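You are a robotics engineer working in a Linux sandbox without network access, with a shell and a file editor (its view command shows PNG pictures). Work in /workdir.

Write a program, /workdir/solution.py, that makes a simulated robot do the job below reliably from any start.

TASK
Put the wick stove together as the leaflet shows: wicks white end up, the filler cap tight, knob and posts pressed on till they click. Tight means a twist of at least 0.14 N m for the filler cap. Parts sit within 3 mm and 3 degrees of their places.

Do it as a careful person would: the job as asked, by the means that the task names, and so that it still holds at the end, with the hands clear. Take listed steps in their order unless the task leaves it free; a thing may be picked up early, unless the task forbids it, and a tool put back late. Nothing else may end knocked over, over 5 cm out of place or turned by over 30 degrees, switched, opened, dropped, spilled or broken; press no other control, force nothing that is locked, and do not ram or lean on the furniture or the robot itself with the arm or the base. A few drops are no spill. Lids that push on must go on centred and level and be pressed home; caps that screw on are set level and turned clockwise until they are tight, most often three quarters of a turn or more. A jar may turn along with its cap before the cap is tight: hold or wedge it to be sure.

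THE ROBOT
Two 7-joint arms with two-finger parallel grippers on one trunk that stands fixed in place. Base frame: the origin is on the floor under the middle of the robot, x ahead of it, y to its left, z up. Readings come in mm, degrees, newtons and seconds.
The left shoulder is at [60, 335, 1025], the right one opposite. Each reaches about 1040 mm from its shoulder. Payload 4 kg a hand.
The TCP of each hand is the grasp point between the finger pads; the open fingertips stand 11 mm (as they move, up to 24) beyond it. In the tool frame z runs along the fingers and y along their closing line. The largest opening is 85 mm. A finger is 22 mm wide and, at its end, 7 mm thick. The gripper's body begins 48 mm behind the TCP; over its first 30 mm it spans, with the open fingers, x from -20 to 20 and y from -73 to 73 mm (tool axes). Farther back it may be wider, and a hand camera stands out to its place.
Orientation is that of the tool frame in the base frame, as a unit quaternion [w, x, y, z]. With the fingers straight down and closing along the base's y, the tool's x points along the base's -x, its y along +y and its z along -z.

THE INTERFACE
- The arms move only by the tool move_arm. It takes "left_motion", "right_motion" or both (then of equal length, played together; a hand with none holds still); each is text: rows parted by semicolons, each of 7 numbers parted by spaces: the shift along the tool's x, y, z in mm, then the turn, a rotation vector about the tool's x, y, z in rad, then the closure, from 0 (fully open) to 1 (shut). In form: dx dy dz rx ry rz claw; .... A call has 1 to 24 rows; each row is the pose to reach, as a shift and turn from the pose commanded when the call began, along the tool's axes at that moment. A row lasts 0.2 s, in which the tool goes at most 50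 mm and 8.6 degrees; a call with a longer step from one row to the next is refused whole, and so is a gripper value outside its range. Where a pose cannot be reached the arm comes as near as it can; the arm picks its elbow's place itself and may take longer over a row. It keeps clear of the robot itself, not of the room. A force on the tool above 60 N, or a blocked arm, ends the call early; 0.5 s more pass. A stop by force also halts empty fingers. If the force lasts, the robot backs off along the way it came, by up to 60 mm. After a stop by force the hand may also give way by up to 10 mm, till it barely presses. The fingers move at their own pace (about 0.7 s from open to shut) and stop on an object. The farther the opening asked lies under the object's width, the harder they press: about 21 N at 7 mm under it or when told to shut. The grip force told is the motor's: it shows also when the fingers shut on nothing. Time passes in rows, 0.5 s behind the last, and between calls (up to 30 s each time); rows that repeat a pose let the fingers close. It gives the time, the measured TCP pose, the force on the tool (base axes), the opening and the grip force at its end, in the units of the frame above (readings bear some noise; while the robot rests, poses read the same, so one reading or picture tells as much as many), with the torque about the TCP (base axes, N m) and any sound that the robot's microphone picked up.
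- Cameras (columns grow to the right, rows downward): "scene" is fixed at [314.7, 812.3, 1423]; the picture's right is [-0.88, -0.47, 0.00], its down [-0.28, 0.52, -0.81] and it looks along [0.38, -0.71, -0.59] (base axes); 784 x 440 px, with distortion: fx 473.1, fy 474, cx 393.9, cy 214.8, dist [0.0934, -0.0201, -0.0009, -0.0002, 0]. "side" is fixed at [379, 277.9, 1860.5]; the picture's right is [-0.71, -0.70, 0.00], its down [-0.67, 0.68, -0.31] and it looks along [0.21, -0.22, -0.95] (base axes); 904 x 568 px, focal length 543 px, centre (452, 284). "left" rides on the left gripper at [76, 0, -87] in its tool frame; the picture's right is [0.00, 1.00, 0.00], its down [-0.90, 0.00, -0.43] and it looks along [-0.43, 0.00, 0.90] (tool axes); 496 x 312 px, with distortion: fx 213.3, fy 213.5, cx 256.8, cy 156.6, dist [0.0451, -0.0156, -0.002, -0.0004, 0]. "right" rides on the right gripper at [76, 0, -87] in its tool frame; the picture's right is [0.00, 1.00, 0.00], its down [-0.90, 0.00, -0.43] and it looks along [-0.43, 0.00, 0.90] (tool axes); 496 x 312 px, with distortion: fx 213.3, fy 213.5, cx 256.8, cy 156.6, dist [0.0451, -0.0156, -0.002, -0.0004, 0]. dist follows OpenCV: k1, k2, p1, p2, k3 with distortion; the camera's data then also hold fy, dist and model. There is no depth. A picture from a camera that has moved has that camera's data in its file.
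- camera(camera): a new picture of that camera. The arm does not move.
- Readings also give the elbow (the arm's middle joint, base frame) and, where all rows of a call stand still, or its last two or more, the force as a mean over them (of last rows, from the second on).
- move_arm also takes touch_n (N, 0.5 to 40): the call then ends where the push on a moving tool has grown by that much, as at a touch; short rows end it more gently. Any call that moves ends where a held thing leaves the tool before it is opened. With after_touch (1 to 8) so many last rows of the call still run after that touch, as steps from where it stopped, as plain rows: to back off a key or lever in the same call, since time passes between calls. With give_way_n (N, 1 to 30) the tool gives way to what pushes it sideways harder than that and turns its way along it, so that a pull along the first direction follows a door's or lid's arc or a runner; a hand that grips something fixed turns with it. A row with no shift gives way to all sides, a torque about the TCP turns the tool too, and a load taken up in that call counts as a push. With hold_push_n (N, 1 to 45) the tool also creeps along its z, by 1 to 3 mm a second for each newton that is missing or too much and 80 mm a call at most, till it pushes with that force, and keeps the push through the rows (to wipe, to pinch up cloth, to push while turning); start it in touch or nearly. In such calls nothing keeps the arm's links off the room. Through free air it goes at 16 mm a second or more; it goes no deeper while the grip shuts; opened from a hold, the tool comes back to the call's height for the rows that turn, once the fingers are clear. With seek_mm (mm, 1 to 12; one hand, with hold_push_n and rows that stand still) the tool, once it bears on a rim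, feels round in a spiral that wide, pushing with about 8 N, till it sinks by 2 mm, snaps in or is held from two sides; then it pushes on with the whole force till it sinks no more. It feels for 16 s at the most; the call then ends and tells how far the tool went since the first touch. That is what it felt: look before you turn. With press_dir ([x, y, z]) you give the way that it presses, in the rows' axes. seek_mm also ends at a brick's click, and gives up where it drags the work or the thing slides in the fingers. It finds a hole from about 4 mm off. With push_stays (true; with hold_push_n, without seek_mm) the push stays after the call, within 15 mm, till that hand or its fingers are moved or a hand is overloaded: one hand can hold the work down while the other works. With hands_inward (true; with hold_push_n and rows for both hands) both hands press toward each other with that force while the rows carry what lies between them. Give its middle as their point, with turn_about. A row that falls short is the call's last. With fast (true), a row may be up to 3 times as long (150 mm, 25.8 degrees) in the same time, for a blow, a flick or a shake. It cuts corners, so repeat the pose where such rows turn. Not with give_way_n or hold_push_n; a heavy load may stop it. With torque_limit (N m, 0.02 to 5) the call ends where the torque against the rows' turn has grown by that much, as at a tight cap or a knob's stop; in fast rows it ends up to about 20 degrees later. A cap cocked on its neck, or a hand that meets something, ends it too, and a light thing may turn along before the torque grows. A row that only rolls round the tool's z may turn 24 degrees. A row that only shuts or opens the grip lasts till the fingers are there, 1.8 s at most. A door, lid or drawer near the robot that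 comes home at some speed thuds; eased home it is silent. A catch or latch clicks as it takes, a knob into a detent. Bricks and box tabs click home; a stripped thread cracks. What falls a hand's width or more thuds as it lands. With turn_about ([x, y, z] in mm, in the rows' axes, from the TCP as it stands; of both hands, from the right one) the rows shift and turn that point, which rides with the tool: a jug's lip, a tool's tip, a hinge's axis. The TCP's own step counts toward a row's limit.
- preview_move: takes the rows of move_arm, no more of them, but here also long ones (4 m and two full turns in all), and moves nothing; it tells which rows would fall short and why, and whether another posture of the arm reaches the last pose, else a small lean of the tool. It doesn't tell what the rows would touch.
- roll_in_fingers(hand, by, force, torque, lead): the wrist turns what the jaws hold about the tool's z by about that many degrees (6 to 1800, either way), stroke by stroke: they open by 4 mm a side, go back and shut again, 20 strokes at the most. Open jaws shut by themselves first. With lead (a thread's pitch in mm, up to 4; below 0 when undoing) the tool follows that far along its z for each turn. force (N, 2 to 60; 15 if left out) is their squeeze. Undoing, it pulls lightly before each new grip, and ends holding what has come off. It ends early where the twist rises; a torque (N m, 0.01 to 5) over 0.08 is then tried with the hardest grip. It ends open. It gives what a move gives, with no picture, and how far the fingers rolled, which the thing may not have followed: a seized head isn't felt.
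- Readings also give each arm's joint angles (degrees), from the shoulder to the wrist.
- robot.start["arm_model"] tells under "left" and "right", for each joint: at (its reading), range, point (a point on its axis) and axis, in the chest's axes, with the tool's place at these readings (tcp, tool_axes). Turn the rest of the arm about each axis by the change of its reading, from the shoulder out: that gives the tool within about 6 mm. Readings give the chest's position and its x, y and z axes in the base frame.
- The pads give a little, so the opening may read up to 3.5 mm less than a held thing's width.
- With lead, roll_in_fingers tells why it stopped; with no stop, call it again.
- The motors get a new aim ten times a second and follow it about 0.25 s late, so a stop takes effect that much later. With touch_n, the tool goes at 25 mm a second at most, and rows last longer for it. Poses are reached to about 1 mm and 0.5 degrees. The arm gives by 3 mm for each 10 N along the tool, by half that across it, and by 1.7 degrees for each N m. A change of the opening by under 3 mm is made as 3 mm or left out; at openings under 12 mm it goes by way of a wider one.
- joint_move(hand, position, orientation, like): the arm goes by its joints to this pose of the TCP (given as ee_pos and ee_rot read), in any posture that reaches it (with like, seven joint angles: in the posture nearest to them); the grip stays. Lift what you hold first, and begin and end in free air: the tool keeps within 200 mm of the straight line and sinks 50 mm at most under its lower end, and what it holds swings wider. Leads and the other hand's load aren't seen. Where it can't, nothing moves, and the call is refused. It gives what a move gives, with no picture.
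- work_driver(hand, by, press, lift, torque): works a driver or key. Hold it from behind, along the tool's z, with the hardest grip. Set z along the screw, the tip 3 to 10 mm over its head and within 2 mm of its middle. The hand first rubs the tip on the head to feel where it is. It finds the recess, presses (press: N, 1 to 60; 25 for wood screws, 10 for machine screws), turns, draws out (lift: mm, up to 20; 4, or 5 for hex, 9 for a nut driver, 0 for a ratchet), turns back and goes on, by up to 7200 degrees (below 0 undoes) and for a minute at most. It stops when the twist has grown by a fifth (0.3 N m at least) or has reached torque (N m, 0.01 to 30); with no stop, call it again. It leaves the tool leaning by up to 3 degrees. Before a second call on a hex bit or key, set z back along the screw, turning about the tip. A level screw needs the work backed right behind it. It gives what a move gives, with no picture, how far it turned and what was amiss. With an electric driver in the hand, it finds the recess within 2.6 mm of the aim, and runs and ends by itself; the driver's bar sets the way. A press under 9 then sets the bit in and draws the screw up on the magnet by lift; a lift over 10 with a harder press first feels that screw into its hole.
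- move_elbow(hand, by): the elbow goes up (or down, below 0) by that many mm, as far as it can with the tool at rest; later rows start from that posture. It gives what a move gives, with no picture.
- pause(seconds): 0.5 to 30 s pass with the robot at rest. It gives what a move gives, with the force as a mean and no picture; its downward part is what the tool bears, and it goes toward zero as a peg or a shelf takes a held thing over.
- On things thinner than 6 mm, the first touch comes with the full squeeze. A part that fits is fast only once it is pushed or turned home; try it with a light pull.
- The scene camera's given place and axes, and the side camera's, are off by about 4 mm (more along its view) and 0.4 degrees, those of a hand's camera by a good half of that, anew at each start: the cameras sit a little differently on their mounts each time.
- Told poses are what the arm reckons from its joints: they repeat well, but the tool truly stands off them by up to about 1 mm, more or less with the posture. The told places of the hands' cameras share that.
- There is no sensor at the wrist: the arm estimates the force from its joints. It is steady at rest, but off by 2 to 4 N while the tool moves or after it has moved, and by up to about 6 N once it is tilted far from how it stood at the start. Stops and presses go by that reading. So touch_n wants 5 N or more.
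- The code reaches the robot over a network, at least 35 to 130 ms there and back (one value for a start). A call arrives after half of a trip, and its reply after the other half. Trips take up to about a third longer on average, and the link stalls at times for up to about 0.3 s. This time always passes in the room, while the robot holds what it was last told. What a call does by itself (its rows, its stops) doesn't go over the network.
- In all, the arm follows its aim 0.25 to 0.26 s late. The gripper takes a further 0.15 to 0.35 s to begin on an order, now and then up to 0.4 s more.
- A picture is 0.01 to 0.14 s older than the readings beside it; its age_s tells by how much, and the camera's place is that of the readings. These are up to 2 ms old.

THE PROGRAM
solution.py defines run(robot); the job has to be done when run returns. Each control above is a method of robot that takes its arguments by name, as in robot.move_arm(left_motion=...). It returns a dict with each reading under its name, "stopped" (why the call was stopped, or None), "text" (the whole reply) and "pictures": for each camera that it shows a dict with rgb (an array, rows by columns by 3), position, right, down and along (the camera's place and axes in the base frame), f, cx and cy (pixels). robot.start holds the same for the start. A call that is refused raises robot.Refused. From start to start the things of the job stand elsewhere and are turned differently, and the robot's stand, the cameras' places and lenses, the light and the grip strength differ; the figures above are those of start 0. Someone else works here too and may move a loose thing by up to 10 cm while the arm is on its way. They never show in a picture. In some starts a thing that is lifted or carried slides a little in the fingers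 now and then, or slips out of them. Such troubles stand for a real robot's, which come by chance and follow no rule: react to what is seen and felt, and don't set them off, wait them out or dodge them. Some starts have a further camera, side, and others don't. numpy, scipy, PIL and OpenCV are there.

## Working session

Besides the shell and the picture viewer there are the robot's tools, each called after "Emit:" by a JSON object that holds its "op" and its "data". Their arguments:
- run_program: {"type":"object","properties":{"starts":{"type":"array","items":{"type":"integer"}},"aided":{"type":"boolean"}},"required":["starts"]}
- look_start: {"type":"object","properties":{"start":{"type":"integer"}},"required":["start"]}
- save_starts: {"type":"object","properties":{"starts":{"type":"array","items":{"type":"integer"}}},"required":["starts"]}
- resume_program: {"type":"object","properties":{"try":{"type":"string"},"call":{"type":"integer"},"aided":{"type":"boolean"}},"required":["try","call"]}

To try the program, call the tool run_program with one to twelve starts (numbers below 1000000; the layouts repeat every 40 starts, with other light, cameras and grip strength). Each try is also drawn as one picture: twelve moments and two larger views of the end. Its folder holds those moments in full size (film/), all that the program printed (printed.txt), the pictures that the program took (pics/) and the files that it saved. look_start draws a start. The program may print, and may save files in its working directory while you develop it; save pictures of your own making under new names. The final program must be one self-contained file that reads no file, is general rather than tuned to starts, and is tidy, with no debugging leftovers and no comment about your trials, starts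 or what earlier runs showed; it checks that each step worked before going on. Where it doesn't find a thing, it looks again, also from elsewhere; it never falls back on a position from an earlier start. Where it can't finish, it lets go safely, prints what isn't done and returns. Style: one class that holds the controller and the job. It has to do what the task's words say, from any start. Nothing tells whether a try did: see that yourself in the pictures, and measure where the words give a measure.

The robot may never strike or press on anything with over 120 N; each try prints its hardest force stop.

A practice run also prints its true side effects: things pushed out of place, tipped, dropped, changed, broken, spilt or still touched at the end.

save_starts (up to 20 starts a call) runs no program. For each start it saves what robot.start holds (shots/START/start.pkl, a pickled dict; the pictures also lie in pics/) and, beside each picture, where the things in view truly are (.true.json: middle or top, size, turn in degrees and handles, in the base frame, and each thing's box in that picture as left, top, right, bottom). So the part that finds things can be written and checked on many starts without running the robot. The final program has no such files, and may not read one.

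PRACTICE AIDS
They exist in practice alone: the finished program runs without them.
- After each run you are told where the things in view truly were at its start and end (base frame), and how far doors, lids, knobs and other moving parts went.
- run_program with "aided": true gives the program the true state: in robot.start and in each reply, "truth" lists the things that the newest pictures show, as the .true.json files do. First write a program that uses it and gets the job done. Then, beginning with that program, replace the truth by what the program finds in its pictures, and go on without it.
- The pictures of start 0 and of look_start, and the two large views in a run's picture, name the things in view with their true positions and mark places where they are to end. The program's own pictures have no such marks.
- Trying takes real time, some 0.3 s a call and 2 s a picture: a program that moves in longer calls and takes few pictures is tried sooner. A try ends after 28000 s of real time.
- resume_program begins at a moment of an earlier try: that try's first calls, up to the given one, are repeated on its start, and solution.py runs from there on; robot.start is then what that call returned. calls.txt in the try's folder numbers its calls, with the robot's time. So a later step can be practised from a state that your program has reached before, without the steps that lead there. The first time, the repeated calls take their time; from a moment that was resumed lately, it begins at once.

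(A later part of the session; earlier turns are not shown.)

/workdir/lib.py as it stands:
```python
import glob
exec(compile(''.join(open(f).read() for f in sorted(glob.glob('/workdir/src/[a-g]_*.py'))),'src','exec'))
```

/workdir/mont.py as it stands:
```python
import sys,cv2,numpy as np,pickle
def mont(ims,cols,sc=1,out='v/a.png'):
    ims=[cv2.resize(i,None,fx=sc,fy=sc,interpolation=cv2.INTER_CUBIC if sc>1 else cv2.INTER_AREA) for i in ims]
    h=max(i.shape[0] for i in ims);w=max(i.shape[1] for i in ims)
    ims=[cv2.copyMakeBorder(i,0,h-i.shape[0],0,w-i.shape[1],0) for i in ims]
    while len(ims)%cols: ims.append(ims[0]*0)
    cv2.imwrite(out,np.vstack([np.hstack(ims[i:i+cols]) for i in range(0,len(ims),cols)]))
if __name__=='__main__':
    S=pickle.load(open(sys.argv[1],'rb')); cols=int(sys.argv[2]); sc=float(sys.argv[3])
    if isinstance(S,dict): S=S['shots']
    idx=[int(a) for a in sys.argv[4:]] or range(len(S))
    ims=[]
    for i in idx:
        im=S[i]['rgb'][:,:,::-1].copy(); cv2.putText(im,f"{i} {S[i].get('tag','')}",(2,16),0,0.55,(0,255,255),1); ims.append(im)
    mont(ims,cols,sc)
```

```bash
cd /workdir; cat src/d_views.py src/e_search.py
```

```text
# ------------------------------------------------------------------ pictures

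def camera_pose(picture):
    return np.r_[np.column_stack([picture[key] for key in ("right", "down", "along", "position")]), [[0, 0, 0, 1]]]


def make_view(picture, pose, tool, opening):
    """An undistorted picture taken from `pose`; `free` marks the pixels that the hand leaves open."""
    height, width = picture["rgb"].shape[:2]
    lens = np.array([[picture["f"], 0, picture["cx"]], [0, picture.get("fy", picture["f"]), picture["cy"]], [0, 0, 1]])
    x, y = cv2.initUndistortRectifyMap(lens, np.array(picture.get("dist", [0.0] * 5), float), None, lens,
                                       (width, height), cv2.CV_32FC1)
    image = cv2.remap(picture["rgb"].astype(np.float32), x, y, cv2.INTER_CUBIC, borderMode=cv2.BORDER_REPLICATE)
    view = Record(image=image.clip(0, 255), lens=lens, pose=pose, eye=pose[:3, 3], maps={}, before=None)
    free = ((x > 3) & (x < width - 4) & (y > 3) & (y < height - 4)).astype(np.uint8)
    if tool is not None:
        for solid in hand_model(round(opening)).fingers:
            pixels = project(view, apply(tool, grid(*zip(solid.low, solid.high))))
            cv2.fillConvexPoly(free, cv2.convexHull(pixels.round().astype(np.int32)), 0)
    view.free = cv2.erode(free, np.ones((3, 3), np.uint8), borderValue=0) > 0
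    tone = 85 * np.log(view.image + 80)
    grey = tone.mean(2, keepdims=True)
    view.tone = 0.8 * grey + 2.5 * (tone - grey)
    return view


def project(view, points):
    p = (points - view.eye) @ (view.pose[:3, :3] @ view.lens.T)
    return p[..., :2] / np.maximum(p[..., 2:], 1e-3)


def pixel_index(view, pixels):
    """Row and column of the nearest pixels; what lies outside falls on the border, which is never free."""
    height, width = view.free.shape
    return ((pixels[..., 1] + 0.5).clip(0, height - 1).astype(int),
            (pixels[..., 0] + 0.5).clip(0, width - 1).astype(int))


def unblocked(points, seen, eye, things):
    """Those of the seen points that no thing hides from the eye."""
    for thing in things:
        back = inv(thing.pose)
        local, origin = apply(back, points), apply(back, eye[None])[0]
        near = seen & (norm(np.cross(unit(local - origin), thing.shape.middle - origin), axis=-1) < thing.shape.radius)
        if near.any():
            seen[near] = ~np.any([hides(solid, local[near], origin[None]) for solid in thing.shape.solids], axis=0)
    return seen


def outline(shape, poses, view, blockers=(), stride=1):
    """A model's edges as a view shows them, for one pose or many."""
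    eye = apply(inv(poses), view.eye[None])
    edges = [np.broadcast_to(shape.edges[::stride], poses.shape[:-2] + shape.edges[::stride].shape)]
    for solid in shape.solids:
        if solid.round and solid.colour and solid.high - solid.low > 8:
            side = line((0, 0, solid.low), (0, 0, solid.high), max(3, solid.outer / 8))[::stride]
            x, y, _ = np.moveaxis(eye - solid.pose[:3, 3], -1, 0)
            bearing = np.degrees(np.arctan2(y, x))
            spread = np.degrees(np.arccos(np.minimum(solid.outer / np.hypot(x, y), 1)))
            for x, y in (polar(solid.outer, bearing - spread), polar(solid.outer, bearing + spread)):
                edges.append(np.stack(np.broadcast_arrays(x + solid.pose[0, 3], y + solid.pose[1, 3], *side.T[2:]), -1))
    edges = np.concatenate(edges, -2)
    points = apply(poses, edges[..., :3])
    pixels = project(view, points)
    steps = 10 * (project(view, apply(poses, edges[..., :3] + 0.1 * edges[..., 3:])) - pixels)
    exposed = unblocked(points, view.free[pixel_index(view, pixels)], view.eye, blockers)
    seen = exposed.copy()
    for solid in shape.solids:
        seen &= ~hides(solid, edges[..., :3], eye)
    full = norm(edges[..., 3:], axis=-1) * view.lens[0, 0] / norm(eye - shape.middle, axis=-1)
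    return Record(points=points, pixels=pixels, normals=unit(steps[..., ::-1] * [1, -1]), seen=seen,
                  lengths=norm(steps, axis=-1) * seen, exposed=(full * exposed).sum(-1), whole=full.sum(-1))


def nearest_edges(view, pixels, normals, reach):
    """The offsets along the normals at which the picture has an edge, and the edges' contrast."""
    steps = np.arange(-reach - 2.5, reach + 2.51, 0.5)
    profile = 0
    for aside in (-1, 0, 1):
        spots = (pixels + aside * normals[:, ::-1] * [1, -1])[:, None] + steps[:, None] * normals[:, None]
        profile = profile + cv2.remap(view.tone, spots.astype(np.float32), None, cv2.INTER_CUBIC) / 3
    slope = 2 * norm(ndimage.gaussian_filter1d(profile, 1.3, axis=1, order=1), axis=2)
    before, here, after = slope[:, :-2], slope[:, 1:-1], slope[:, 2:]
    steps = steps[1:-1]
    peaks = here * (here >= before) * (here > after) * (abs(steps) <= reach) * np.exp(-0.5 * (steps / reach) ** 2)
    best = np.arange(len(pixels)), peaks.argmax(1)
    bend = np.minimum(before[best] - 2 * here[best] + after[best], -1e-6)
    return steps[best[1]] + (0.25 * (before[best] - after[best]) / bend).clip(-0.5, 0.5), peaks[best]


def fit(things, views, sigma, reaches=(4, 3, 2, 1.5, 1.5), blockers=(), pivot=None):
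    """The small common motion of some things that lays their edges on those of the pictures.

    sigma tells how far they may stray: along and about the axes of `pivot`.
    """
    pivot = shift(*middle(things[0])) if pivot is None else pivot
    axes, stiffness, change = pivot[:3, :3], np.diag(1 / np.square(sigma)), np.zeros(6)
    motion = np.eye(4)
    for reach in reaches:
        slopes, offsets, weights = [np.zeros((0, 6))], [[]], [[]]
        for view, thing in product(views, things):
            edges = outline(thing.shape, motion @ thing.pose, view, [other for other in blockers if other is not thing])
            if not edges.seen.any():
                continue
            points, pixels, normals = edges.points[edges.seen], edges.pixels[edges.seen], edges.normals[edges.seen]
            offset, contrast = nearest_edges(view, pixels, normals, reach)
            pull = np.stack([((project(view, points + 0.1 * axis) - pixels) * normals).sum(1) * 10 for axis in axes.T], 1)
            slopes.append(np.c_[pull, np.radians(np.cross((points - pivot[:3, 3]) @ axes, pull))])
            offsets.append(offset)
            weights.append(contrast ** 2 / (contrast ** 2 + 25) * np.minimum(edges.lengths[edges.seen] / 2, 1))
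        slopes, offsets, weights = (np.concatenate(v) for v in (slopes, offsets, weights))
        offsets = offsets + slopes @ change
        for scale in (reach, reach / 2, reach / 3, reach / 3):
            weighted = slopes.T * weights / (1 + ((offsets - slopes @ change) / scale) ** 2)
            change = np.linalg.solve(weighted @ slopes + stiffness, weighted @ offsets)
        motion = pivot @ shift(*change[:3]) @ turn(*change[3:]) @ inv(pivot)
    return motion


def fitted(shape, pose, views, sigma, **options):
    return fit([Record(shape=shape, pose=pose)], views, sigma, **options) @ pose


def calibrate(pictures, opening):
    """Where a hand's camera truly sits in the tool frame, from the open fingers in its pictures."""
    tip, edges = fingertip(opening), []
    for y in (-opening / 2, opening / 2):
        s = np.sign(y)
        edges += [line((-11, y, tip - 33), (-11, y, tip - 6), 2), line((-7, y, tip), (7, y, tip), 2),
                  line((9.6, y + 2 * s, tip - 1.8), (9.6, y + 5 * s, tip - 1.8), 0.8),
                  line((11, y + 6.5 * s, tip - 5), (11, y + 6.5 * s, tip - 30), 2.5),
                  line((11, y + 2 * s, tip - 37.5), (11, y + 5.5 * s, tip - 37.5), 0.8)]
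    views = [make_view(picture, CAMERA, None, opening) for picture in pictures]
    fingers = Record(solids=[], edges=np.concatenate(edges), middle=np.zeros(3))
    return inv(fitted(fingers, np.eye(4), views, [3] * 3 + [0.1] * 3, pivot=CAMERA,
                      reaches=(12, 10, 8, 6, 4, 3, 2, 1.5, 1.2, 1.2))) @ CAMERA


# ------------------------------------------------------------------ finding things

def board_colour(views):
    """The colour of the largest bright surface in the views; if it is burnt out, its hue is taken from its shade."""
    pixels = np.concatenate([view.image[view.free] for view in views]) + 1
    low, high = np.percentile(pixels[:, 2], [76, 92])
    white = np.median(pixels[(pixels[:, 2] >= low) & (pixels[:, 2] <= high)], axis=0)
    shade = pixels[(pixels.max(1) < 240) & (pixels[:, 2] > 0.7 * white[2]) & (np.ptp(np.log(pixels / white), axis=1) < 0.2)]
    if white.max() > 245 and len(shade) > 100:
        white = np.median(shade / shade[:, 2:], axis=0) * white[2]
    return white


def colour_map(view, colour):
    """How well each pixel matches a colour, from 0 to 1."""
    if colour not in view.maps:
        r, g, b = np.log((cv2.GaussianBlur(view.image, (0, 0), 0.7) + 8) / (view.white + 8)).transpose(2, 0, 1)
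        misses = [(value - value.clip(*limits)) / scale for value, limits, scale
                  in zip((r - g, b - g, (r + g + b) / 3), COLOURS[colour], (0.06, 0.06, 0.15))]
        view.maps[colour] = np.exp(-sum(miss ** 2 for miss in misses))
    return view.maps[colour]


def change_map(view):
    """How much each pixel differs from an earlier picture from the same place, from 0 to 1."""
    if "change" not in view.maps:
        old, level = view.before
        step = np.outer(view.eye - old.eye, UP) / (level - view.eye[2])
        warp = old.lens @ old.pose[:3, :3].T @ (np.eye(3) + step) @ view.pose[:3, :3] @ inv(view.lens)
        then = cv2.warpPerspective(old.tone, warp, view.free.shape[::-1], flags=cv2.INTER_CUBIC | cv2.WARP_INVERSE_MAP)
        now, then = (cv2.GaussianBlur(tone, (0, 0), 0.8) for tone in (view.tone, then))
        noise = np.median(norm(now - then - cv2.blur(now - then, (15, 15)), axis=2)[view.free])
        broad = cv2.medianBlur((128 + 2 * (now - then)).clip(0, 255).astype(np.uint8), 19) / np.float32(2) - 64
        slope = norm(np.hypot(*np.gradient(then, axis=(0, 1))), axis=2)
        change = np.maximum(norm(now - then - broad, axis=2) - 1.5 * noise - 0.4 * slope, 0)
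        view.maps["change"] = change / (change + 2 * noise + 2)
    return view.maps["change"]


def sheen_map(view):
    """How much bluer each pixel is than its surroundings, from 0 to 1: steel that lies flat mirrors the ceiling."""
    if "sheen" not in view.maps:
        blue = (128 + 2 * cv2.GaussianBlur(view.tone[..., 2] - view.tone[..., 0], (0, 0), 0.7)).clip(0, 255)
        excess = np.maximum(blue - cv2.medianBlur(blue.astype(np.uint8), 23) - 6, 0)
        view.maps["sheen"] = excess / (excess + 25)
    return view.maps["sheen"]


def cue_map(shape, view):
    """What gives a thing away: its main colour or, for a thin shiny rod, that it wasn't there before."""
    if shape.rod:
        return change_map(view) if view.before else None
    return colour_map(view, shape.colour)


def edge_map(view, spread):
    """How clearly there is an edge near each pixel, from 0 to 1, for eight directions of its normal."""
    if spread not in view.maps:
        dx, dy = (ndimage.gaussian_filter(view.tone, (0.8, 0.8, 0), order) for order in ((0, 1, 0), (1, 0, 0)))
        slopes = [norm(dx * x + dy * y, axis=2) for x, y in zip(*np.float32(polar(1, np.arange(0, 180, 22.5))))]
        grain = cv2.GaussianBlur(np.min(slopes, axis=0), (0, 0), 4)
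        layers = []
        for k, slope in enumerate(slopes):
            contrast = np.maximum(slope - slopes[k - 4] - 1.6 * grain, 0)
            layer = contrast / (contrast + 1.5 + cv2.GaussianBlur(slope, (0, 0), 4))
            wide = cv2.dilate(layer, np.ones((2 * spread + 1,) * 2, np.uint8))
            layers.append((layer + cv2.GaussianBlur(wide, (0, 0), 0.4 + spread / 2) * 2) / 3)
        view.maps[spread] = np.dstack(layers)
    return view.maps[spread]


def coverage(points, views, maps, blockers=()):
    """The mean of one map per view over the places where the views show some points."""
    total, count = 0, 0
    for view, values in zip(views, maps):
        if values is not None:
            index = pixel_index(view, project(view, points))
            shown = unblocked(points, view.free[index], view.eye, blockers)
            total, count = total + (values[index] * shown).sum(-1), count + shown.sum(-1)
    return total / (count + 0.4 * points.shape[-2])


def evidence(shape, poses, views, spread=0, blockers=(), stride=1):
    """How well the pictures bear out a model at each pose: its edges, weighed by its cue."""
    found, expected = 0, 0
    for view in views:
        edges = outline(shape, poses, view, blockers, stride)
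        layer = np.round(np.arctan2(edges.normals[..., 1], edges.normals[..., 0]) / np.pi * 8).astype(int) % 8
        found += (edge_map(view, spread)[(*pixel_index(view, edges.pixels), layer)] * edges.lengths).sum(-1)
        expected += (edges.lengths.sum(-1) + 0.5 * edges.exposed + 0.5 * edges.whole / len(views)) / 2
    if shape.rod:
        steel = apply(poses, line((0, 0, 0), (0, 0, shape.solids[0].high), 3)[:, :3])
        found *= 1 + coverage(steel, views, [sheen_map(view) for view in views], blockers) * (1 - poses[..., 2, 2] ** 2)
    maps = [cue_map(shape, view) for view in views]
    if all(values is None for values in maps):
        return found / expected
    cue = coverage(apply(poses, shape.spots[::stride]), views, maps, blockers)
    return found / expected * (2 * cue if shape.rod else 0.25 + 0.9 * cue)


def presence(shape, pose, views, known):
    """How well close views bear out a thing at one pose. A wick in a hole differs from the hole by its white end."""
    score = evidence(shape, pose, views, 0, known)
    if shape.solids[-1].colour == "cotton":
        end = apply(pose, grid([-2, 0, 2], [-2, 0, 2], [shape.height]))
        score *= 0.6 + 1.6 * coverage(end, views, [colour_map(view, "cotton") for view in views], known)
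    return score


def proposals(shape, views, low, high, turns, known):
    """For each orientation, the poses at which most of the model's main colour stands out in the views.

    Its middle lies between low and high in x and y, its lowest point between them in z.
    """
    cell = shape.cell
    pad = int(shape.radius / cell) + 2
    count = np.ceil((high - low) / cell).astype(int) + 1
    lowest = apply(turns, shape.points - shape.middle)[..., 2].min(1)
    steps = np.round((apply(turns, shape.spots - shape.middle) - lowest[:, None, None] * UP) / cell).astype(int) + [pad, pad, 0]
    size = count + [2 * pad, 2 * pad, steps[..., 2].max()]
    cells = low + cell * (grid(*map(np.arange, size)) - [pad, pad, 0])
    volume = coverage(cells[:, None], views, [cue_map(shape, view) for view in views]).astype(np.float32)
    around = ndimage.gaussian_filter(volume.reshape(size), (3, 3, 0))
    busy = volume > 0.1
    volume[busy] *= separation(known, cells[busy], 1) > 0
    volume = np.ascontiguousarray((volume.reshape(size) - 0.7 * around).transpose(2, 0, 1))
    poses = []
    for rotation, offsets, foot in zip(turns, steps, lowest):
        match = sum(volume[z:z + count[2], x:x + count[0], y:y + count[1]] for x, y, z in offsets)
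        best = match.max(0)
        x, y = np.nonzero(best == ndimage.maximum_filter(best, 5))
        top = np.argsort(-best[x, y])[:2 + 600 // len(turns)]
        places = low + cell * np.c_[x[top], y[top], match[:, x[top], y[top]].argmax(0)] - foot * UP
        poses.append(shift(*places.T) @ rotation @ shift(*-shape.middle))
    return np.concatenate(poses)


def distinct(shape, poses, scores, count):
    """The best poses that differ from one another."""
    marks = apply(poses, shape.middle + np.array([[0, 0, 0], [0, 0, 20], [20 * bool(shape.spin), 0, 0]]))
    scores, chosen = scores.copy(), []
    while len(chosen) < count and scores.max() > 0:
        chosen.append(scores.argmax())
        scores[norm(marks - marks[chosen[-1]], axis=2).max(1) < 9] = 0
    return poses[chosen]


def clearance(shape, poses, known):
    """The gap between a thing and the nearest known one; below 0 where they overlap."""
    return separation(known, apply(poses, np.concatenate([shape.edges[::2, :3], shape.spots])), 12).min(-1)


def footing(shape, poses, known):
    """1 where a thing stands or lies on something; less where it leans, floats or sinks in."""
    gap = clearance(shape, poses, known) if known else 0
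    lean = shape.radius * np.radians((angle(poses[..., :3, 2], UP) + 45) % 90 - 45)
    return (0.5 + 0.5 / (1 + (gap / np.where(gap > 0, 8, 6)) ** 2)) / (1 + (lean / 75) ** 2)


def climb(shape, poses, views, known):
    """Better each pose by trying others around it, in ever smaller steps."""
    random = np.random.default_rng(0)
    lean = min(14, np.degrees(1.5 * shape.cell / shape.radius))
    size = np.array([shape.cell] * 3 + [lean * (not shape.level)] * 2 + [lean])
    for scale, spread in ((1, 2), (0.8, 2), (0.6, 1), (0.4, 1), (0.3, 1)):
        steps = (random.normal(size=(50, 6)) * size * scale * (np.arange(50) > 0)[:, None]).T
        tries = poses[:, None] @ shift(*shape.middle) @ shift(*steps[:3]) @ turn(*steps[3:]) @ shift(*-shape.middle)
        scores = evidence(shape, tries, views, spread, stride=2) * footing(shape, tries, known)
        poses = tries[np.arange(len(poses)), scores.argmax(1)]
    return poses


def laid_down(shape, pose, known):
    """The nearest pose in which a thing stands or lies flat on what is under it."""
    axis = pose[:3, 2]
    flat = np.sign(axis[2]) * UP if abs(axis[2]) > 0.7 else axis * [1, 1, 0]
    centre = shift(*apply(pose, shape.middle[None])[0])
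    pose = centre @ swing(axis, flat) @ inv(centre) @ pose
    heights = shift(z=np.arange(9, -9, -0.5)) @ pose
    return heights[np.argmax(clearance(shape, heights, known) < 0.25)]


def settle(shape, pose, views, known, flat):
    """Fit a rough pose to the pictures, flat on its support or at any lean, and find its turn about its axis."""
    sigma = [5, 5, 0.1 if known else 5, 0.01, 0.01, 8] if flat else [5, 5, 5, 10, 10, 10]
    if flat and known:
        pose = laid_down(shape, pose, known)
    pose = fitted(shape, pose, views, sigma, blockers=known)
    if shape.spin:
        turned = pose @ turn(z=np.arange(0, shape.spin, 2))
        pose = fitted(shape, turned[evidence(shape, turned, views, 1).argmax()], views, sigma, blockers=known)
    return right_way_round(shape, pose, views, known) if shape.rod else pose


def right_way_round(shape, pose, views, known):
    """Slide a rod along its axis, either end first, to where its ends match the pictures best."""
    ends = np.array([np.eye(4), shift(z=shape.height) @ turn(y=180)])
    poses = (pose @ shift(z=np.arange(-24, 25))[:, None] @ ends).reshape(-1, 4, 4)
    scores = evidence(shape, poses, views, 0, known) * footing(shape, poses, known) * (1 + 0.2 * poses[:, 2, 2])
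    blueness = [view.tone[..., 2] - view.tone[..., 0] for view in views]
    body, top = (coverage(apply(poses, skin(solid, 2.5, inset=True)), views, blueness, known) for solid in shape.solids)
    if shape.solids[1].colour == "cotton":
        scores *= 1 + np.tanh((body - top) / 20) * (1 - poses[:, 2, 2] ** 2)
    return poses[scores.argmax()]


def search(shape, views, low, high, known, sockets=()):
    """The pose of a thing that the views bear out best, and how well they do.

    It rests on something in the region from low to high, or sits in one of the sockets.
    """
    axes = directions(15)
    axes = axes[axes[:, 2] > -0.1] if shape.reversible else axes
    turns = turn(z=np.arange(0, shape.spin, shape.spin / 36)) if shape.level else swing(UP, axes)
    poses = proposals(shape, views, np.array(low, float), np.array(high, float), turns, known)
    scores = evidence(shape, poses, views, 2, stride=2) * footing(shape, poses, known)
    poses = climb(shape, distinct(shape, poses, scores, 14), views, known)
    poses = distinct(shape, poses, evidence(shape, poses, views, 1) * footing(shape, poses, known), 5)
    ways = [True] if shape.level else [True, False]
    poses = np.array([settle(shape, pose, views, known, flat) for pose in poses for flat in ways])
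    scores = evidence(shape, poses, views, 0, known) * footing(shape, poses, known) * np.resize(np.where(ways, 1, 0.95), len(poses))
    found = list(zip(poses, scores))
    for pose in sockets:
        pose = fitted(shape, pose, views, [1.5, 1.5, 2, 1, 1, 1], blockers=known)
        found.append((pose, 1.05 * evidence(shape, pose, views, 0, known)))
    return max(found, key=lambda pair: pair[1])
```

```bash
cd /workdir; cat src/f_plan.py; cat dev.py | head -80
```

```text
# ------------------------------------------------------------------ planning

HOVER = 45      # how far behind its grasp a hand takes a last look


def room(tools, opening, things, horizon=70):
    """How near the hand comes to any of the things, at each tool pose."""
    hand = hand_model(round(opening))
    return (separation(things, apply(tools, hand.points), horizon) - hand.room).min(-1)


def crowding(gaps):
    """What it costs to pass things at these gaps."""
    return np.where(gaps < 0.6, np.inf, (np.maximum(7 - gaps, 0) / 6) ** 2)


def effort(arm, tools, rise=0):
    """What it costs an arm to reach tool poses and to rise from them."""
    across = np.maximum(-arm.side * tools[..., 1, 3] - 100, 0) / 200
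    return (strain(arm.shoulder, tools) + strain(arm.shoulder, shift(z=rise) @ tools)) / 2 + across ** 4


@lru_cache(maxsize=None)
def holds(name):
    """The ways to hold a part: the tool's poses in its frame, with their grips, costs and levers."""
    part, found = make_thing(name, np.eye(4)), []
    for grip in part.shape.grips:
        tip = fingertip(grip.width)
        pads = [(0, grip.depth), (0, grip.depth / 2), (0, 1)] + [(s * (11 - c), c) for c in (5.5, 3.7, 2.3) for s in (-1, 1)]
        ways = np.array([(anchor, x, depth, pitch, flip) for anchor, (x, depth), pitch, flip in product(
            grip.anchors, pads, range(-180, 180, 15), (0, 180) if grip.x or grip.y else (0,))])
        anchor, x, depth, pitch, flip = ways.T
        tools = (turn(z=grip.yaw) @ shift(grip.x, grip.y, anchor) @ turn(z=flip) @ turn(y=pitch) @ DOWN
                 @ shift(-x, 0, depth - tip))
        heights = np.arange(grip.low, grip.high) + 0.5
        on_pad = apply(inv(tools) @ turn(z=grip.yaw), grid([grip.x], [grip.y], heights))
        touching = (abs(on_pad[..., 0]) <= 11) & (on_pad[..., 2] <= tip)
        contact = np.maximum(touching.sum(1), 0.1)
        cost = (8 / np.minimum(contact, 22) + np.minimum(abs(pitch), 45) / (45 if grip.y else 90)
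                + abs(anchor - grip.anchors[0]) / 60 + abs(x) / 25 + (grip.depth - depth) / 40)
        lever = abs(touching @ heights / contact - part.shape.middle[2]) * part.shape.height / 150 / contact
        for k in np.nonzero((contact >= 4) & (room(tools, grip.width + 6, [part]) > 0))[0]:
            found.append(Record(tool=tools[k], grip=grip, cost=cost[k], lever=lever[k]))
    return found


def cheapest(costs, extra):
    """The index with the least total cost, and that cost; `extra` is asked for as few indices as need be."""
    best = None, np.inf
    order = np.argsort(costs)
    for batch in np.split(order, range(6, len(order), 6)):
        batch = batch[costs[batch] < best[1]]
        if not len(batch):
            break
        totals = costs[batch] + extra(batch)
        best = min(best, (batch[totals.argmin()], totals.min()), key=lambda pair: pair[1])
    return best


def plan_transfer(arms, thing, target, obstacles, drops=(0,)):
    """How best to take a thing and to set it down at a target, letting go at one of the heights `drops` over it."""
    shape, ways = thing.shape, holds(thing.name)
    turns = turn(z=np.arange(0, 360, shape.spin or 15))
    goals = np.concatenate([target @ turns] * len(drops))
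    heights = np.repeat(drops, len(turns))
    ends = [np.eye(4)] + [shift(z=shape.height) @ turn(y=180)] * shape.reversible
    held = np.array([way.tool for way in ways])[:, None]
    tips = np.array([grid([-11, 11], [-way.grip.width / 2 - 4, way.grip.width / 2 + 4], [fingertip(way.grip.width)])
                     for way in ways])[:, None]
    options = []
    for arm, end in product(arms, ends):
        pose = thing.pose @ end
        tools = pose @ turns @ held, shift(z=heights) @ goals @ held
        costs = [effort(arm, tools[0], HOVER + 15), effort(arm, tools[1], shape.rise + 10) + heights / 30]
        for cost, poses in zip(costs, tools):
            cost[np.isfinite(cost)] += np.where(
                separation(obstacles, apply(poses, tips)[np.isfinite(cost)], 1).min(1) < 0.6, np.inf, 0)
        lean = max(np.hypot(*pose[:2, 2]), np.hypot(*target[:2, 2]))
        for k, way in enumerate(ways):
            base = way.cost + lean * way.lever + 0.3 * arm.parked
            options.append(Record(bound=base + costs[0][k].min() + costs[1][k].min(), base=base, arm=arm, pose=pose,
                                  grip=way.grip, picks=tools[0][k], places=tools[1][k], costs=[c[k] for c in costs]))
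    best = None
    backs = shift(z=-np.array([0, HOVER / 2, HOVER]))
    for option in sorted(options, key=lambda option: option.bound)[:300]:
        if option.bound >= (best.cost if best else np.inf):
            break
        grip, here = option.grip, make_thing(thing.name, option.pose)

        def near_pick(opening):
            return lambda k: np.maximum(
                crowding(room(option.picks[k, None] @ backs, opening, obstacles).min(1)),
                crowding(4 + room(option.picks[k, None] @ backs, opening, [here]).min(1)))

        def near_place(k):
            path = np.concatenate([option.places[k, None] @ backs, shift(z=np.array([15, 35])) @ option.places[k, None]], 1)
            return crowding(room(path, grip.release, obstacles).min(1))

        (pick, pick_cost), opening = min(
            ((cheapest(option.costs[0] + 0.6 * (spare < 16), near_pick(grip.width + spare)), grip.width + spare)
             for spare in (16, 9)), key=lambda pair: pair[0][1])
        place, place_cost = cheapest(option.costs[1], near_place) if pick is not None else (None, np.inf)
        cost = option.base + pick_cost + place_cost
        if cost < (best.cost if best else np.inf):
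            best = Record(cost=cost, arm=option.arm, grip=grip, opening=opening, pose=option.pose, drop=heights[place],
                          grasp=inv(option.pose) @ option.picks[pick], goal=goals[place] @ inv(turns[pick]))
    return best


def plan_look(arms, target, distance, obstacles, slant=30, unlike=None):
    """The arm and tool pose from which to look at the middle of some points, unlike an earlier view if given."""
    yaw, pitch, roll = grid(np.arange(0, 360, 15), np.arange(-10, 61, 10), [-20, 0, 20]).T
    tools = turn(z=yaw) @ turn(y=pitch) @ turn(x=roll) @ DOWN
    rays = (tools @ CAMERA)[:, :3, :3] @ unit(np.array([0, -0.14, 1]))
    eyes = target.mean(0) - distance * rays
    tools[:, :3, 3] = eyes - (tools @ CAMERA)[:, :3, 3]
    costs = (angle(rays, -UP) - slant) ** 2 / 400 + abs(roll) / 100 + abs(yaw - 180) / (30 * slant)
    if unlike:
        costs += np.maximum(50 - angle(rays, target.mean(0) - unlike.eye), 0) ** 2 / 200

    def extra(batch):
        shown = [unblocked(target, np.ones(len(target), bool), eye, obstacles).mean() for eye in eyes[batch]]
        return crowding(room(tools[batch], OPEN, obstacles, 90) - 22) + 6 * (1 - np.array(shown))

    (index, cost), arm = min(((cheapest(costs + effort(arm, tools, 40) + 0.8 * arm.parked, extra), arm) for arm in arms),
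                             key=lambda pair: pair[0][1])
    return (arm, tools[index]) if np.isfinite(cost) else None


def plan_showing(arm, pose, obstacles):
    """The nearest place beside a pose at which the hand's camera sees its rod's foot against a plain ground."""
    load = arm.load
    offsets = grid(span(-40, 40, 5), span(-40, 40, 5), [0])
    tool = pose @ inv(load.hold)
    rims = [apply(thing.pose, points) for thing in obstacles for points in [thing.shape.edges[:, :3]] + [
        apply(solid.pose, ring(solid.outer, solid.high)[:, :3]) for solid in thing.shape.solids if solid.round]]
    ray = unit((pose - tool @ arm.mount)[:3, 3])
    gaps = norm(np.cross(np.concatenate(rims) - pose[:3, 3] - offsets[:, None], ray), axis=-1).min(1)
    costs = np.maximum(13 - gaps, 0) / 2 + norm(offsets, axis=1) / 30 + effort(arm, shift(*offsets.T) @ tool).clip(0, 9)

    def extra(batch):
        ways = shift(*(offsets[batch, None] * span(0.2, 1, 0.2)[:, None]).transpose(2, 0, 1))
        gaps = np.minimum(room(ways @ tool, load.grip.width, obstacles), clearance(load.part.shape, ways @ pose, obstacles))
        return crowding(gaps.min(1) - 3).clip(0, 20)

    return shift(*offsets[cheapest(costs, extra)[0]]) @ pose


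def coordinates(arm, tool):
    """A tool pose as place, lean and roll, the roll counted so that the wrist never winds up."""
    lean = swing(-UP, tool[:3, 2])
    x, y, _ = -(inv(lean) @ tool)[:3, 0]
    out = tool[:3, 3] - WRIST * tool[:3, 2] - arm.shoulder
    bearing = np.degrees(np.arctan2(out[1], out[0]))
    return np.r_[tool[:3, 3], rotation_vector(lean)[:2], (np.degrees(np.arctan2(y, x)) - bearing) % 360 + bearing]


def interpolate(arm, waypoints, step, twist=7.5):
    """Tool poses after the first waypoint along all the others, at most `step` mm and `twist` degrees apart."""
    marks = np.array([coordinates(arm, tool) for tool in waypoints])
    legs = np.diff(marks, axis=0)
    reached = np.r_[0, np.cumsum(np.maximum(norm(legs[:, :3], axis=1) / step, norm(legs[:, 3:], axis=1) / twist) + 1e-6)]
    x, y, z, lean_x, lean_y, roll = (np.interp(span(0, reached[-1], 1)[1:], reached, values) for values in marks.T)
    return shift(x, y, z) @ turn(lean_x, lean_y) @ turn(z=roll) @ DOWN


def plan_route(arm, start, goal, opening, load, obstacles, floor, margin):
    """Poses from over the start to over the goal that keep hand and load a margin off all things and over the floor."""
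    hand = hand_model(round(opening))
    body, needs = np.concatenate([hand.points, load]), np.r_[hand.room, np.zeros(len(load))] + margin
    ceiling = max(map(top, obstacles))

    def lifted(*detour):
        tools = np.concatenate([[start], interpolate(arm, [start, *detour, goal], 25, 12)])
        points = apply(tools, body)
        lowest = (points[..., 2] - needs).min(1)
        least = np.maximum(floor - lowest, 0)
        lifts = np.maximum(ceiling - lowest, least)
        sinking = lifts > least
        while sinking.any():
            gaps = (separation(obstacles, points[sinking] + lifts[sinking, None, None] * UP, 130) - needs).min(1)
            lifts[sinking] = np.maximum(lifts[sinking] - np.maximum(gaps + 4, 0), least[sinking])
            sinking[sinking] = (gaps > 0) & (lifts[sinking] > least[sinking])
        for first, last in combinations(range(len(lifts)), 2):
            between = slice(first, last + 1)
            lifts[between] = np.maximum(lifts[between], np.linspace(lifts[first], lifts[last], last - first + 1))
        return shift(z=lifts) @ tools

    routes = [lifted()]
    if len(load) and routes[0][:, 2, 3].max() > routes[0][[0, -1], 2, 3].max() + 30:
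        direct, aside = interpolate(arm, [start, goal], 25), unit(np.cross(UP, goal[:3, 3] - start[:3, 3]))
        routes += [lifted(shift(*(off * aside)) @ direct[round(part * (len(direct) - 1))])
                   for part, off in product((0.4, 0.8, 1), (-160, -100, 100, 160))]
    return min(routes, key=lambda tools: tools[:, 2, 3].max() + 2 * len(tools)
               + 40 * np.minimum(strain(arm.shoulder, tools), 5).max())
import pickle,glob,numpy as np,cv2
from mont import mont
from t3 import proj
DS={int(f.split('start')[1].split('/')[0]):f for f in sorted(glob.glob('runs/01[56]_*/shots.pkl'))}
def load(s): return pickle.load(open(DS[s],'rb'))
def cropat(v,X,w,size=160):
    u=proj(v,X); w=w*v['f']/np.linalg.norm(v['position']-X)
    M=np.array([[size/w,0,size/2-u[0]*size/w],[0,size/w,size/2-u[1]*size/w]])
    return cv2.warpAffine(v['rgb'][:,:,::-1],M,(size,size),flags=cv2.INTER_CUBIC)
from lib import *
np.set_printoptions(precision=2,suppress=True,linewidth=200)
def campose(v):
    C=np.eye(4);C[:3]=np.column_stack([v[k] for k in ('right','down','along','position')]); return C
def prep(s,mode='tool'):
    d=load(s); d['mount']={}
    for h in HANDS:
        V=[v for v in d['shots'] if v['cam']==h and v['width']>84][:3]
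        d['mount'][h]=calibrate(V,V[0]['width'])
    for v in d['shots']:
        if v['cam'] not in HANDS: continue
        T=campose(v)@inv(CAMERA)
        if mode=='tool': T[:3,3]=v['tool'][:3,3]
        v['T']=T; v['view']=make_view(v,T@d['mount'][v['cam']],T,v['width']); v['view'].hand=v['cam']
    return d
def show(view,items,X=None,w=None,size=240,mask=False,img=None):
    im=(view.image[:,:,::-1] if img is None else np.dstack([img*255]*3)).clip(0,255).astype(np.uint8).copy()
    if mask: im[~view.free]=im[~view.free]//2+np.array([100,0,0],np.uint8)
    if X is None: M=np.array([[1.,0,0],[0,1,0]]); sz=im.shape[1::-1]
    else:
        u=project(view,np.array(X,float)); k=size/(w*view.lens[0,0]/norm(view.eye-X)); M=np.array([[k,0,size/2-u[0]*k],[0,k,size/2-u[1]*k]]); sz=(size,size)
    im=cv2.warpAffine(im,M,sz,flags=cv2.INTER_CUBIC)
    for shape,pose,*c in items:
        e=outline(shape,pose,view); px,seen=e.pixels,e.seen
        for p in px[seen]@M[:,:2].T+M[:,2]: cv2.circle(im,tuple((p*16).astype(int)),14,c[0] if c else (255,0,255),-1,cv2.LINE_AA,4)
    return im
def label(im,t): cv2.putText(im,t,(2,12),0,0.42,(0,255,255),1); return im
NAME={'stove wick':'wick','wick knob':'knob','support post':'post'}
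def whiten(d):
    for h in HANDS:
        V=[v['view'] for v in d['shots'] if v['cam']==h]; W=board_colour(V[:2])
        for v in V: v.white=W
def thing(n,pose): return Record(name=n,shape=MODELS[n],pose=pose)
def mid(t): return apply(t.pose,t.shape.middle[None])[0]
def cmp(t,T):
    c=[u for u in T if NAME.get(u['name'],u['name'])==t.name]
    if not c: return ''
    P=apply(t.pose,t.shape.points); m=(P.min(0)+P.max(0))/2
    u=min(c,key=lambda u:norm(m-u['centre'])); return f"err {m-u['centre']} tilt {angle(t.pose[:3,2],UP):.0f}/{u['tilt']}"
```

```bash
cd /workdir; cat runs/019_start9/log.txt | cut -c1-220; echo; tail -30 runs/019_start27/log.txt | cut -c1-220
```

```text
22/8 take_stock S[664.2 129.  741.9] yaw0.0  cpu51
29/10  locate knob [-236.7 -212.4    1.2] T146 {'ev': 0, 's': 0.37} err[ 0.6 -0.1 -1.3] T146/40
29/10  plan knob none
36/11   pick ev0.24 moved[ 0.  -0.1  0.1] w25.7 f38.9 err[ 0.6 -0.1 -1.3] T146/40
42/11  lay_aside done
50/13  locate knob [-166.4 -129.8   12.6] T90 {'ev': 0.24, 's': 0.38} err[ 0.6  0.9 -0.5] T90/90
50/13  plan knob left c2.7 w26/42 pitch45 at[ 8.4 14.5 18. ] drop0
57/14  pick ev0.36 moved[ 0.1 -0.   0.2] w25.7 f38.9 err[ 0.6  1.  -0.4] T90/90
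62/15    sight hold[ 0.5 -0.1  0. ]r[-0.   1.1 -0. ] err[-0.3  0.5 -0.1] T1/0
65/16   register [-0.3  0.8  0.5]r[-0.  -0.1  0. ] err[-0.4  0.4 -0.2] T0/1
67/16    tap True z89.6 F[-0.4, -0.3, 0.1]
68/16    ! ['heard: snap']
68/16  press True F[0.9, -0.6, 0.0]
71/17  confirm ev0.42 misfit0.16 err[ 0.3 -0.8 -0.4] T0/0
79/19  locate filler cap [-237.4  464.5   -3.9] T180 {'ev': 0.42, 's': 0.32} err[-0.2 -0.5  0. ] T180/180
79/19  plan filler cap none
87/20   pick ev0.25 moved[ 0.  -0.   0.3] w29.7 f38.0 err[-0.1 -0.5  0.3] T180/180
95/20  lay_aside done
103/22  locate filler cap [-164.7 -131.    14.9] T90 {'ev': 0.25, 's': 0.39} err[ 0.2  0.2 -0.3] T90/90
103/22  plan filler cap left c2.6 w30/46 pitch60 at[12.2 12.2 19. ] drop0
111/23  pick ev0.23 moved[0.2 0.2 0.1] w29.7 f38.0 err[ 0.4  0.3 -0.4] T91/90
115/24    sight hold[-0.7 -0.1 -0. ]r[ 0.1 -1.4 -0.2] err[-0.3  0.   0.7] T1/2
118/25   register [0.5 1.1 0.5]r[ 0.1 -0.   0. ] err[ 0.1 -0.   0.6] T0/0
120/25    tap True z90.7 F[0.1, 0.2, 2.4]
123/26  confirm ev0.19 misfit0.15 err[-0.1 -1.2 -0.4] T0/0
181/27    ! ['stopped: the twist at the wrist rose to the torque asked for']
184/27    ! ['stopped: the twist at the wrist rose to the torque asked for']
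187/27    ! ['stopped: the twist at the wrist rose to the torque asked for']
191/28   confirm ev0.24 misfit0.24 err[ 0.5 -0.8 -0.8] T0/0
191/28  tighten done
199/30 locate wick rack [-160.1  237.    31.9] T0 {'ev': 0.24, 's': 0.38} 
214/36  plan wick left c1.6 w7.6/23.6 pitch15 at[ 2.   3.4 69.6] drop10
222/37  pick ev0.47 moved[0.2 0.2 0.1] w8.1 f38.7 err[ 0.3  0.1 -0.1] T0/0
226/38    sight hold[-0.8  0.1  0. ]r[-0.1 -1.  -0. ] err[-0.3 -0.5 -0.8] T1/0
229/39   register [0.3 0.7 0.7]r[-0.  -0.1  0. ] err[-0.2 -0.2  0.1] T0/1
232/39    tap False z73.2 F[-0.8, 0.9, 0.1]
235/40  confirm ev0.19 misfit0.09 err[ 0.1 -0.7 -0.1] T0/0
235/40  plan wick left c1.3 w7.6/23.6 pitch15 at[-3.9 -0.  69.6] drop10
241/41  pick ev0.5 moved[ 0.4 -0.   0.1] w8.1 f39.0 err[ 0.4 -0.1 -0.1] T0/0
245/42    sight hold[-2.  -0.1  0.8]r[ 0.1 -2.2 -0. ] err[ 0.6  0.8 -0. ] T2/0
248/43   register [0.3 1.  0.7]r[-0.  0.  0.] err[ 0.5  0.6 -0.8] T0/2
251/43    tap False z72.5 F[1.2, 1.8, 1.1]
254/44  confirm ev0.22 misfit0.05 err[-0.3 -1.  -0.2] T0/0
254/44  plan wick left c1.1 w7.6/23.6 pitch0 at[-0.  -0.  70.2] drop18
260/45  pick ev0.55 moved[0.1 0.  0.1] w8.1 f39.2 err[ 0.2  0.1 -0. ] T0/0
264/46    sight hold[-1.  -0.2  0.2]r[ 0.2 -1.1  0. ] err[-0.2  0.3  0.1] T1/0
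267/47   register [0.1 1.2 0.5]r[-0.1  0.   0.1] err[-0.4  1.  -0.3] T0/1
270/47    tap False z81.0 F[0.9, 1.5, -0.3]
273/48  confirm ev0.25 misfit0.06 err[-0.2 -0.9 -0.2] T0/0
273/48  plan wick left c1.1 w7.6/23.6 pitch0 at[-0.  -0.  70.2] drop18
279/49  pick ev0.32 moved[ 0.1  0.1 -0. ] w8.1 f39.0 err[ 0.1  0.1 -0.2] T0/0
283/50    sight hold[-1.5 -0.1  0.2]r[ 0.1 -1.7  0. ] err[-0.   0.1 -0.2] T1/0
286/51   register [0.3 1.2 0.6]r[-0.  0.  0.] err[ 0.6  0.4 -0.1] T0/1
289/51    tap False z81.0 F[0.1, 1.8, 1.0]
292/52  confirm ev0.3 misfit0.15 err[ 0.5 -0.6 -0.2] T0/0
292/52  plan wick left c1.1 w7.6/23.6 pitch0 at[-0.  -0.  70.2] drop18
298/53  pick ev0.54 moved[-0.2 -0.   0.1] w8.1 f39.1 err[-0.1  0.  -0.1] T0/0
302/54    sight hold[-0.8 -0.   0.3]r[ 0. -1. -0.] err[-0.2  0.3  0.2] T1/0
305/55   register [0.1 0.9 0.6]r[-0.1  0.   0. ] err[ 0.6  0.5 -0.3] T0/1
308/55    tap False z80.5 F[1.3, 1.5, 0.5]
311/56  confirm ev0.2 misfit0.15 err[ 0.5 -1.4 -0. ] T0/0
311/56  plan wick left c1.3 w7.6/23.6 pitch0 at[ 0.   0.  74.7] drop10
317/57  pick ev0.27 moved[0.1 0.1 0. ] w8.1 f38.6 err[-0.  -0.1 -0.1] T0/0
321/58    sight hold[-0.3 -0.2  0.2]r[ 0.2 -0.4  0. ] err[-0.6  0.6  0. ] T1/0
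324/59   register [0.  0.9 0.6]r[-0.1  0.   0. ] err[0.1 0.9 0.1] T0/1
327/59    tap False z71.8 F[0.1, 1.3, 1.4]
330/60  confirm ev0.28 misfit0.06 err[-0.2 -1.1 -0.1] T0/0
330/60  plan wick left c1.3 w7.6/23.6 pitch15 at[ 1.   3.8 69.6] drop18
336/61  pick ev0.42 moved[-0.1 -0.1  0. ] w7.6 f39.1 err[-0.1 -0.  -0.1] T0/0
340/62    sight hold[-0.4  0.1 -0.1]r[-0.1 -0.4 -0. ] err[-0.2  0.5  0.3] T1/0
343/63   register [-0.2  0.7  0.5]r[-0.1 -0.   0. ] err[-0.2  0.1 -0.4] T0/0
346/63    tap False z81.2 F[-0.3, 0.0, -0.1]
349/64  confirm ev0.19 misfit0.03 err[-0.2 -1.1 -0.1] T0/0
349/64  plan wick left c1.5 w7.6/23.6 pitch30 at[-7.3  2.  68.1] drop18
355/65  pick ev0.58 moved[0.2 0.  0.1] w7.6 f38.7 err[ 0.  -0.  -0.1] T0/0
359/66    sight hold[-1.5  0.   0.9]r[-0.  -1.6  0. ] err[ 0.4  0.8 -0.4] T2/1
362/67   register [0.2 0.8 0.5]r[-0.  -0.   0.1] err[ 0.3 -0.1 -0.4] T0/1
365/67    tap False z81.0 F[0.9, 2.6, 0.5]
368/68  confirm ev0.39 misfit0.10 err[ 0.1 -1.5 -0.3] T0/0
375/70  locate inner chimney [ -23.5 -248.4   40.8] T0 {'ev': 0.39, 's': 0.19} err[ 0.6  0.6 -1.3] T0/0
375/70  plan inner chimney left c0.7 w58/74 pitch15 at[-0.4  1.6 76. ] drop0
382/71  pick ev0.29 moved[-0.6 -0.5  0.6] w57.2 f38.7 err[-0.   0.3 -0.7] T0/0
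386/72    sight hold[ 0.2 -0.5 -0. ]r[0.4 0.1 0.1] err[-0.4  0.3 -1.5] T0/1
389/73   register [0.1 0.9 0.6]r[-0.  -0.1  0. ] err[-0.  -0.  -1.5] T0/1
391/73    tap True z105.9 F[0.6, -0.2, 0.6]
394/74  confirm ev0.27 misfit0.35 err[-0.7 -0.8 -0.9] T0/0
401/76  locate flame spreader [-187.  -326.1   12.9] T0 {'ev': 0.27, 's': 0.48} err[ 0.   0.1 -0.2] T0/0
401/76  plan flame spreader left c1.0 w12/28 pitch15 at[ 0.   5.2 38. ] drop0
408/77  pick ev0.38 moved[0.2 0.1 0.3] w14.0 f38.4 err[0.1 0.2 0. ] T1/0
411/78    sight hold[-0.1  0.   0.3]r[-0.  -0.1 -0. ] err[0.1 0.5 0.3] T0/1
414/79   register [0.  1.  0.5]r[-0.  -0.1  0.1] err[-0.5  0.   0.3] T0/1
416/79    tap True z185.1 F[-0.3, -0.8, 0.3]
419/80  confirm ev0.34 misfit0.31 err[-0.9 -0.7 -0.3] T0/0
423/82  locate outer chimney [-296.   277.1   36.5] T92 {'ev': 0.34, 's': 0.19} err[-461.8  465.2   -3.9] T92/10
423/82  plan outer chimney left c4.9 w2/18 pitch45 at[ -9.2 -48.2 101. ] drop0
426/83 TROUBLE bring>pick it is no longer in its place {'ev': 0.02, 's': 0.19}
448/91 TROUBLE bring>locate it isn't where it seemed to be {'ev': 0.02, 's': 0.14}
469/99 TROUBLE bring>locate it isn't where it seemed to be {'ev': 0.02, 's': 0.12}
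489/107 TROUBLE bring>locate it isn't where it seemed to be {'ev': 0.02, 's': 0.12}
514/115 TROUBLE bring>locate it isn't where it seemed to be {'ev': 0.02, 's': 0.11}
538/123 TROUBLE bring>locate it isn't where it seemed to be {'ev': 0.02, 's': 0.15}
562/131 TROUBLE bring>locate it isn't where it seemed to be {'ev': 0.02, 's': 0.11}
565/131 END t1290.6 real957 cpu195

249/48    sight hold[ 2.1 -0.1  1.1]r[0. 2. 0.] err[ 0.6  1.5 -0.6] T2/1
252/49   register [ 1.  -0.3  0.8]r[-0.   0.1 -0.1] err[0.4 1.3 0.3] T0/3
255/49    tap False z72.0 F[3.0, 2.8, 2.7]
258/50  confirm ev0.3 misfit0.15 err[-0.8  1.1 -0.6] T0/0
258/50  plan wick right c1.4 w7.6/23.6 pitch15 at[ 2.8  2.8 69.6] drop10
264/51  pick ev0.42 moved[0.2 0.2 0. ] w7.8 f32.6 err[-0.4  0.  -0.5] T0/0
267/52    sight hold[-1.1  0.2 -0. ]r[-0.1 -1.3 -0. ] err[-0.6  0.1 -1.3] T1/1
270/53   register [ 0.2 -0.4  0.6]r[-0. -0. -0.] err[-0.8  0.3 -1.1] T0/1
273/53    tap False z72.9 F[-0.6, 2.6, 0.3]
276/54  confirm ev0.21 misfit0.13 err[-1.3  0.6 -0.8] T0/0
276/54  plan wick right c2.0 w7.6/23.6 pitch30 at[ 2.   7.3 68.1] drop18
282/55  pick ev0.47 moved[-0.1 -0.3  0.1] w7.8 f32.7 err[-0.4 -0.4 -0.4] T0/0
285/56    sight hold[-0.3 -0.1 -0. ]r[ 0.1 -0.2  0.1] err[-0.3  0.8 -0.9] T0/0
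288/57   register [ 0.6 -0.3  0.4]r[ 0.  0. -0.] err[-0.7  0.1 -0.1] T0/0
291/57    tap False z80.4 F[0.9, -0.5, 3.1]
294/58  confirm ev0.26 misfit0.18 err[-0.2  0.7 -0.6] T0/0
294/58  plan wick right c2.0 w7.6/23.6 pitch30 at[ 0.   7.6 68.1] drop18
300/59  pick ev0.5 moved[0.1 0.1 0.1] w8.1 f33.0 err[-0.2 -0.1 -0.4] T0/0
303/60    sight hold[-0.7 -0.  -0.5]r[ 0.  -0.5  0. ] err[ 0.4 -0.3 -0.1] T0/0
306/61   register [ 0.5 -0.5  0.5]r[-0.  -0.  -0.1] err[-0.8 -0.5 -0.8] T0/0
309/61    tap False z80.3 F[-1.4, 1.6, 1.8]
312/62  confirm ev0.27 misfit0.22 err[-1.5  1.1 -0.6] T0/0
319/64 TROUBLE bring>locate it isn't where it seemed to be {'ev': 0.27, 's': 0.11}
340/72 TROUBLE bring>locate it isn't where it seemed to be {'ev': 0.27, 's': 0.13}
360/80 TROUBLE bring>locate it isn't where it seemed to be {'ev': 0.27, 's': 0.13}
380/88 TROUBLE bring>locate it isn't where it seemed to be {'ev': 0.27, 's': 0.13}
400/96 TROUBLE bring>locate it isn't where it seemed to be {'ev': 0.27, 's': 0.13}
423/104 TROUBLE bring>locate it isn't where it seemed to be {'ev': 0.27, 's': 0.15}
444/112 TROUBLE bring>locate it isn't where it seemed to be {'ev': 0.27, 's': 0.13}
446/112 END t1059.2 real820 cpu198
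```

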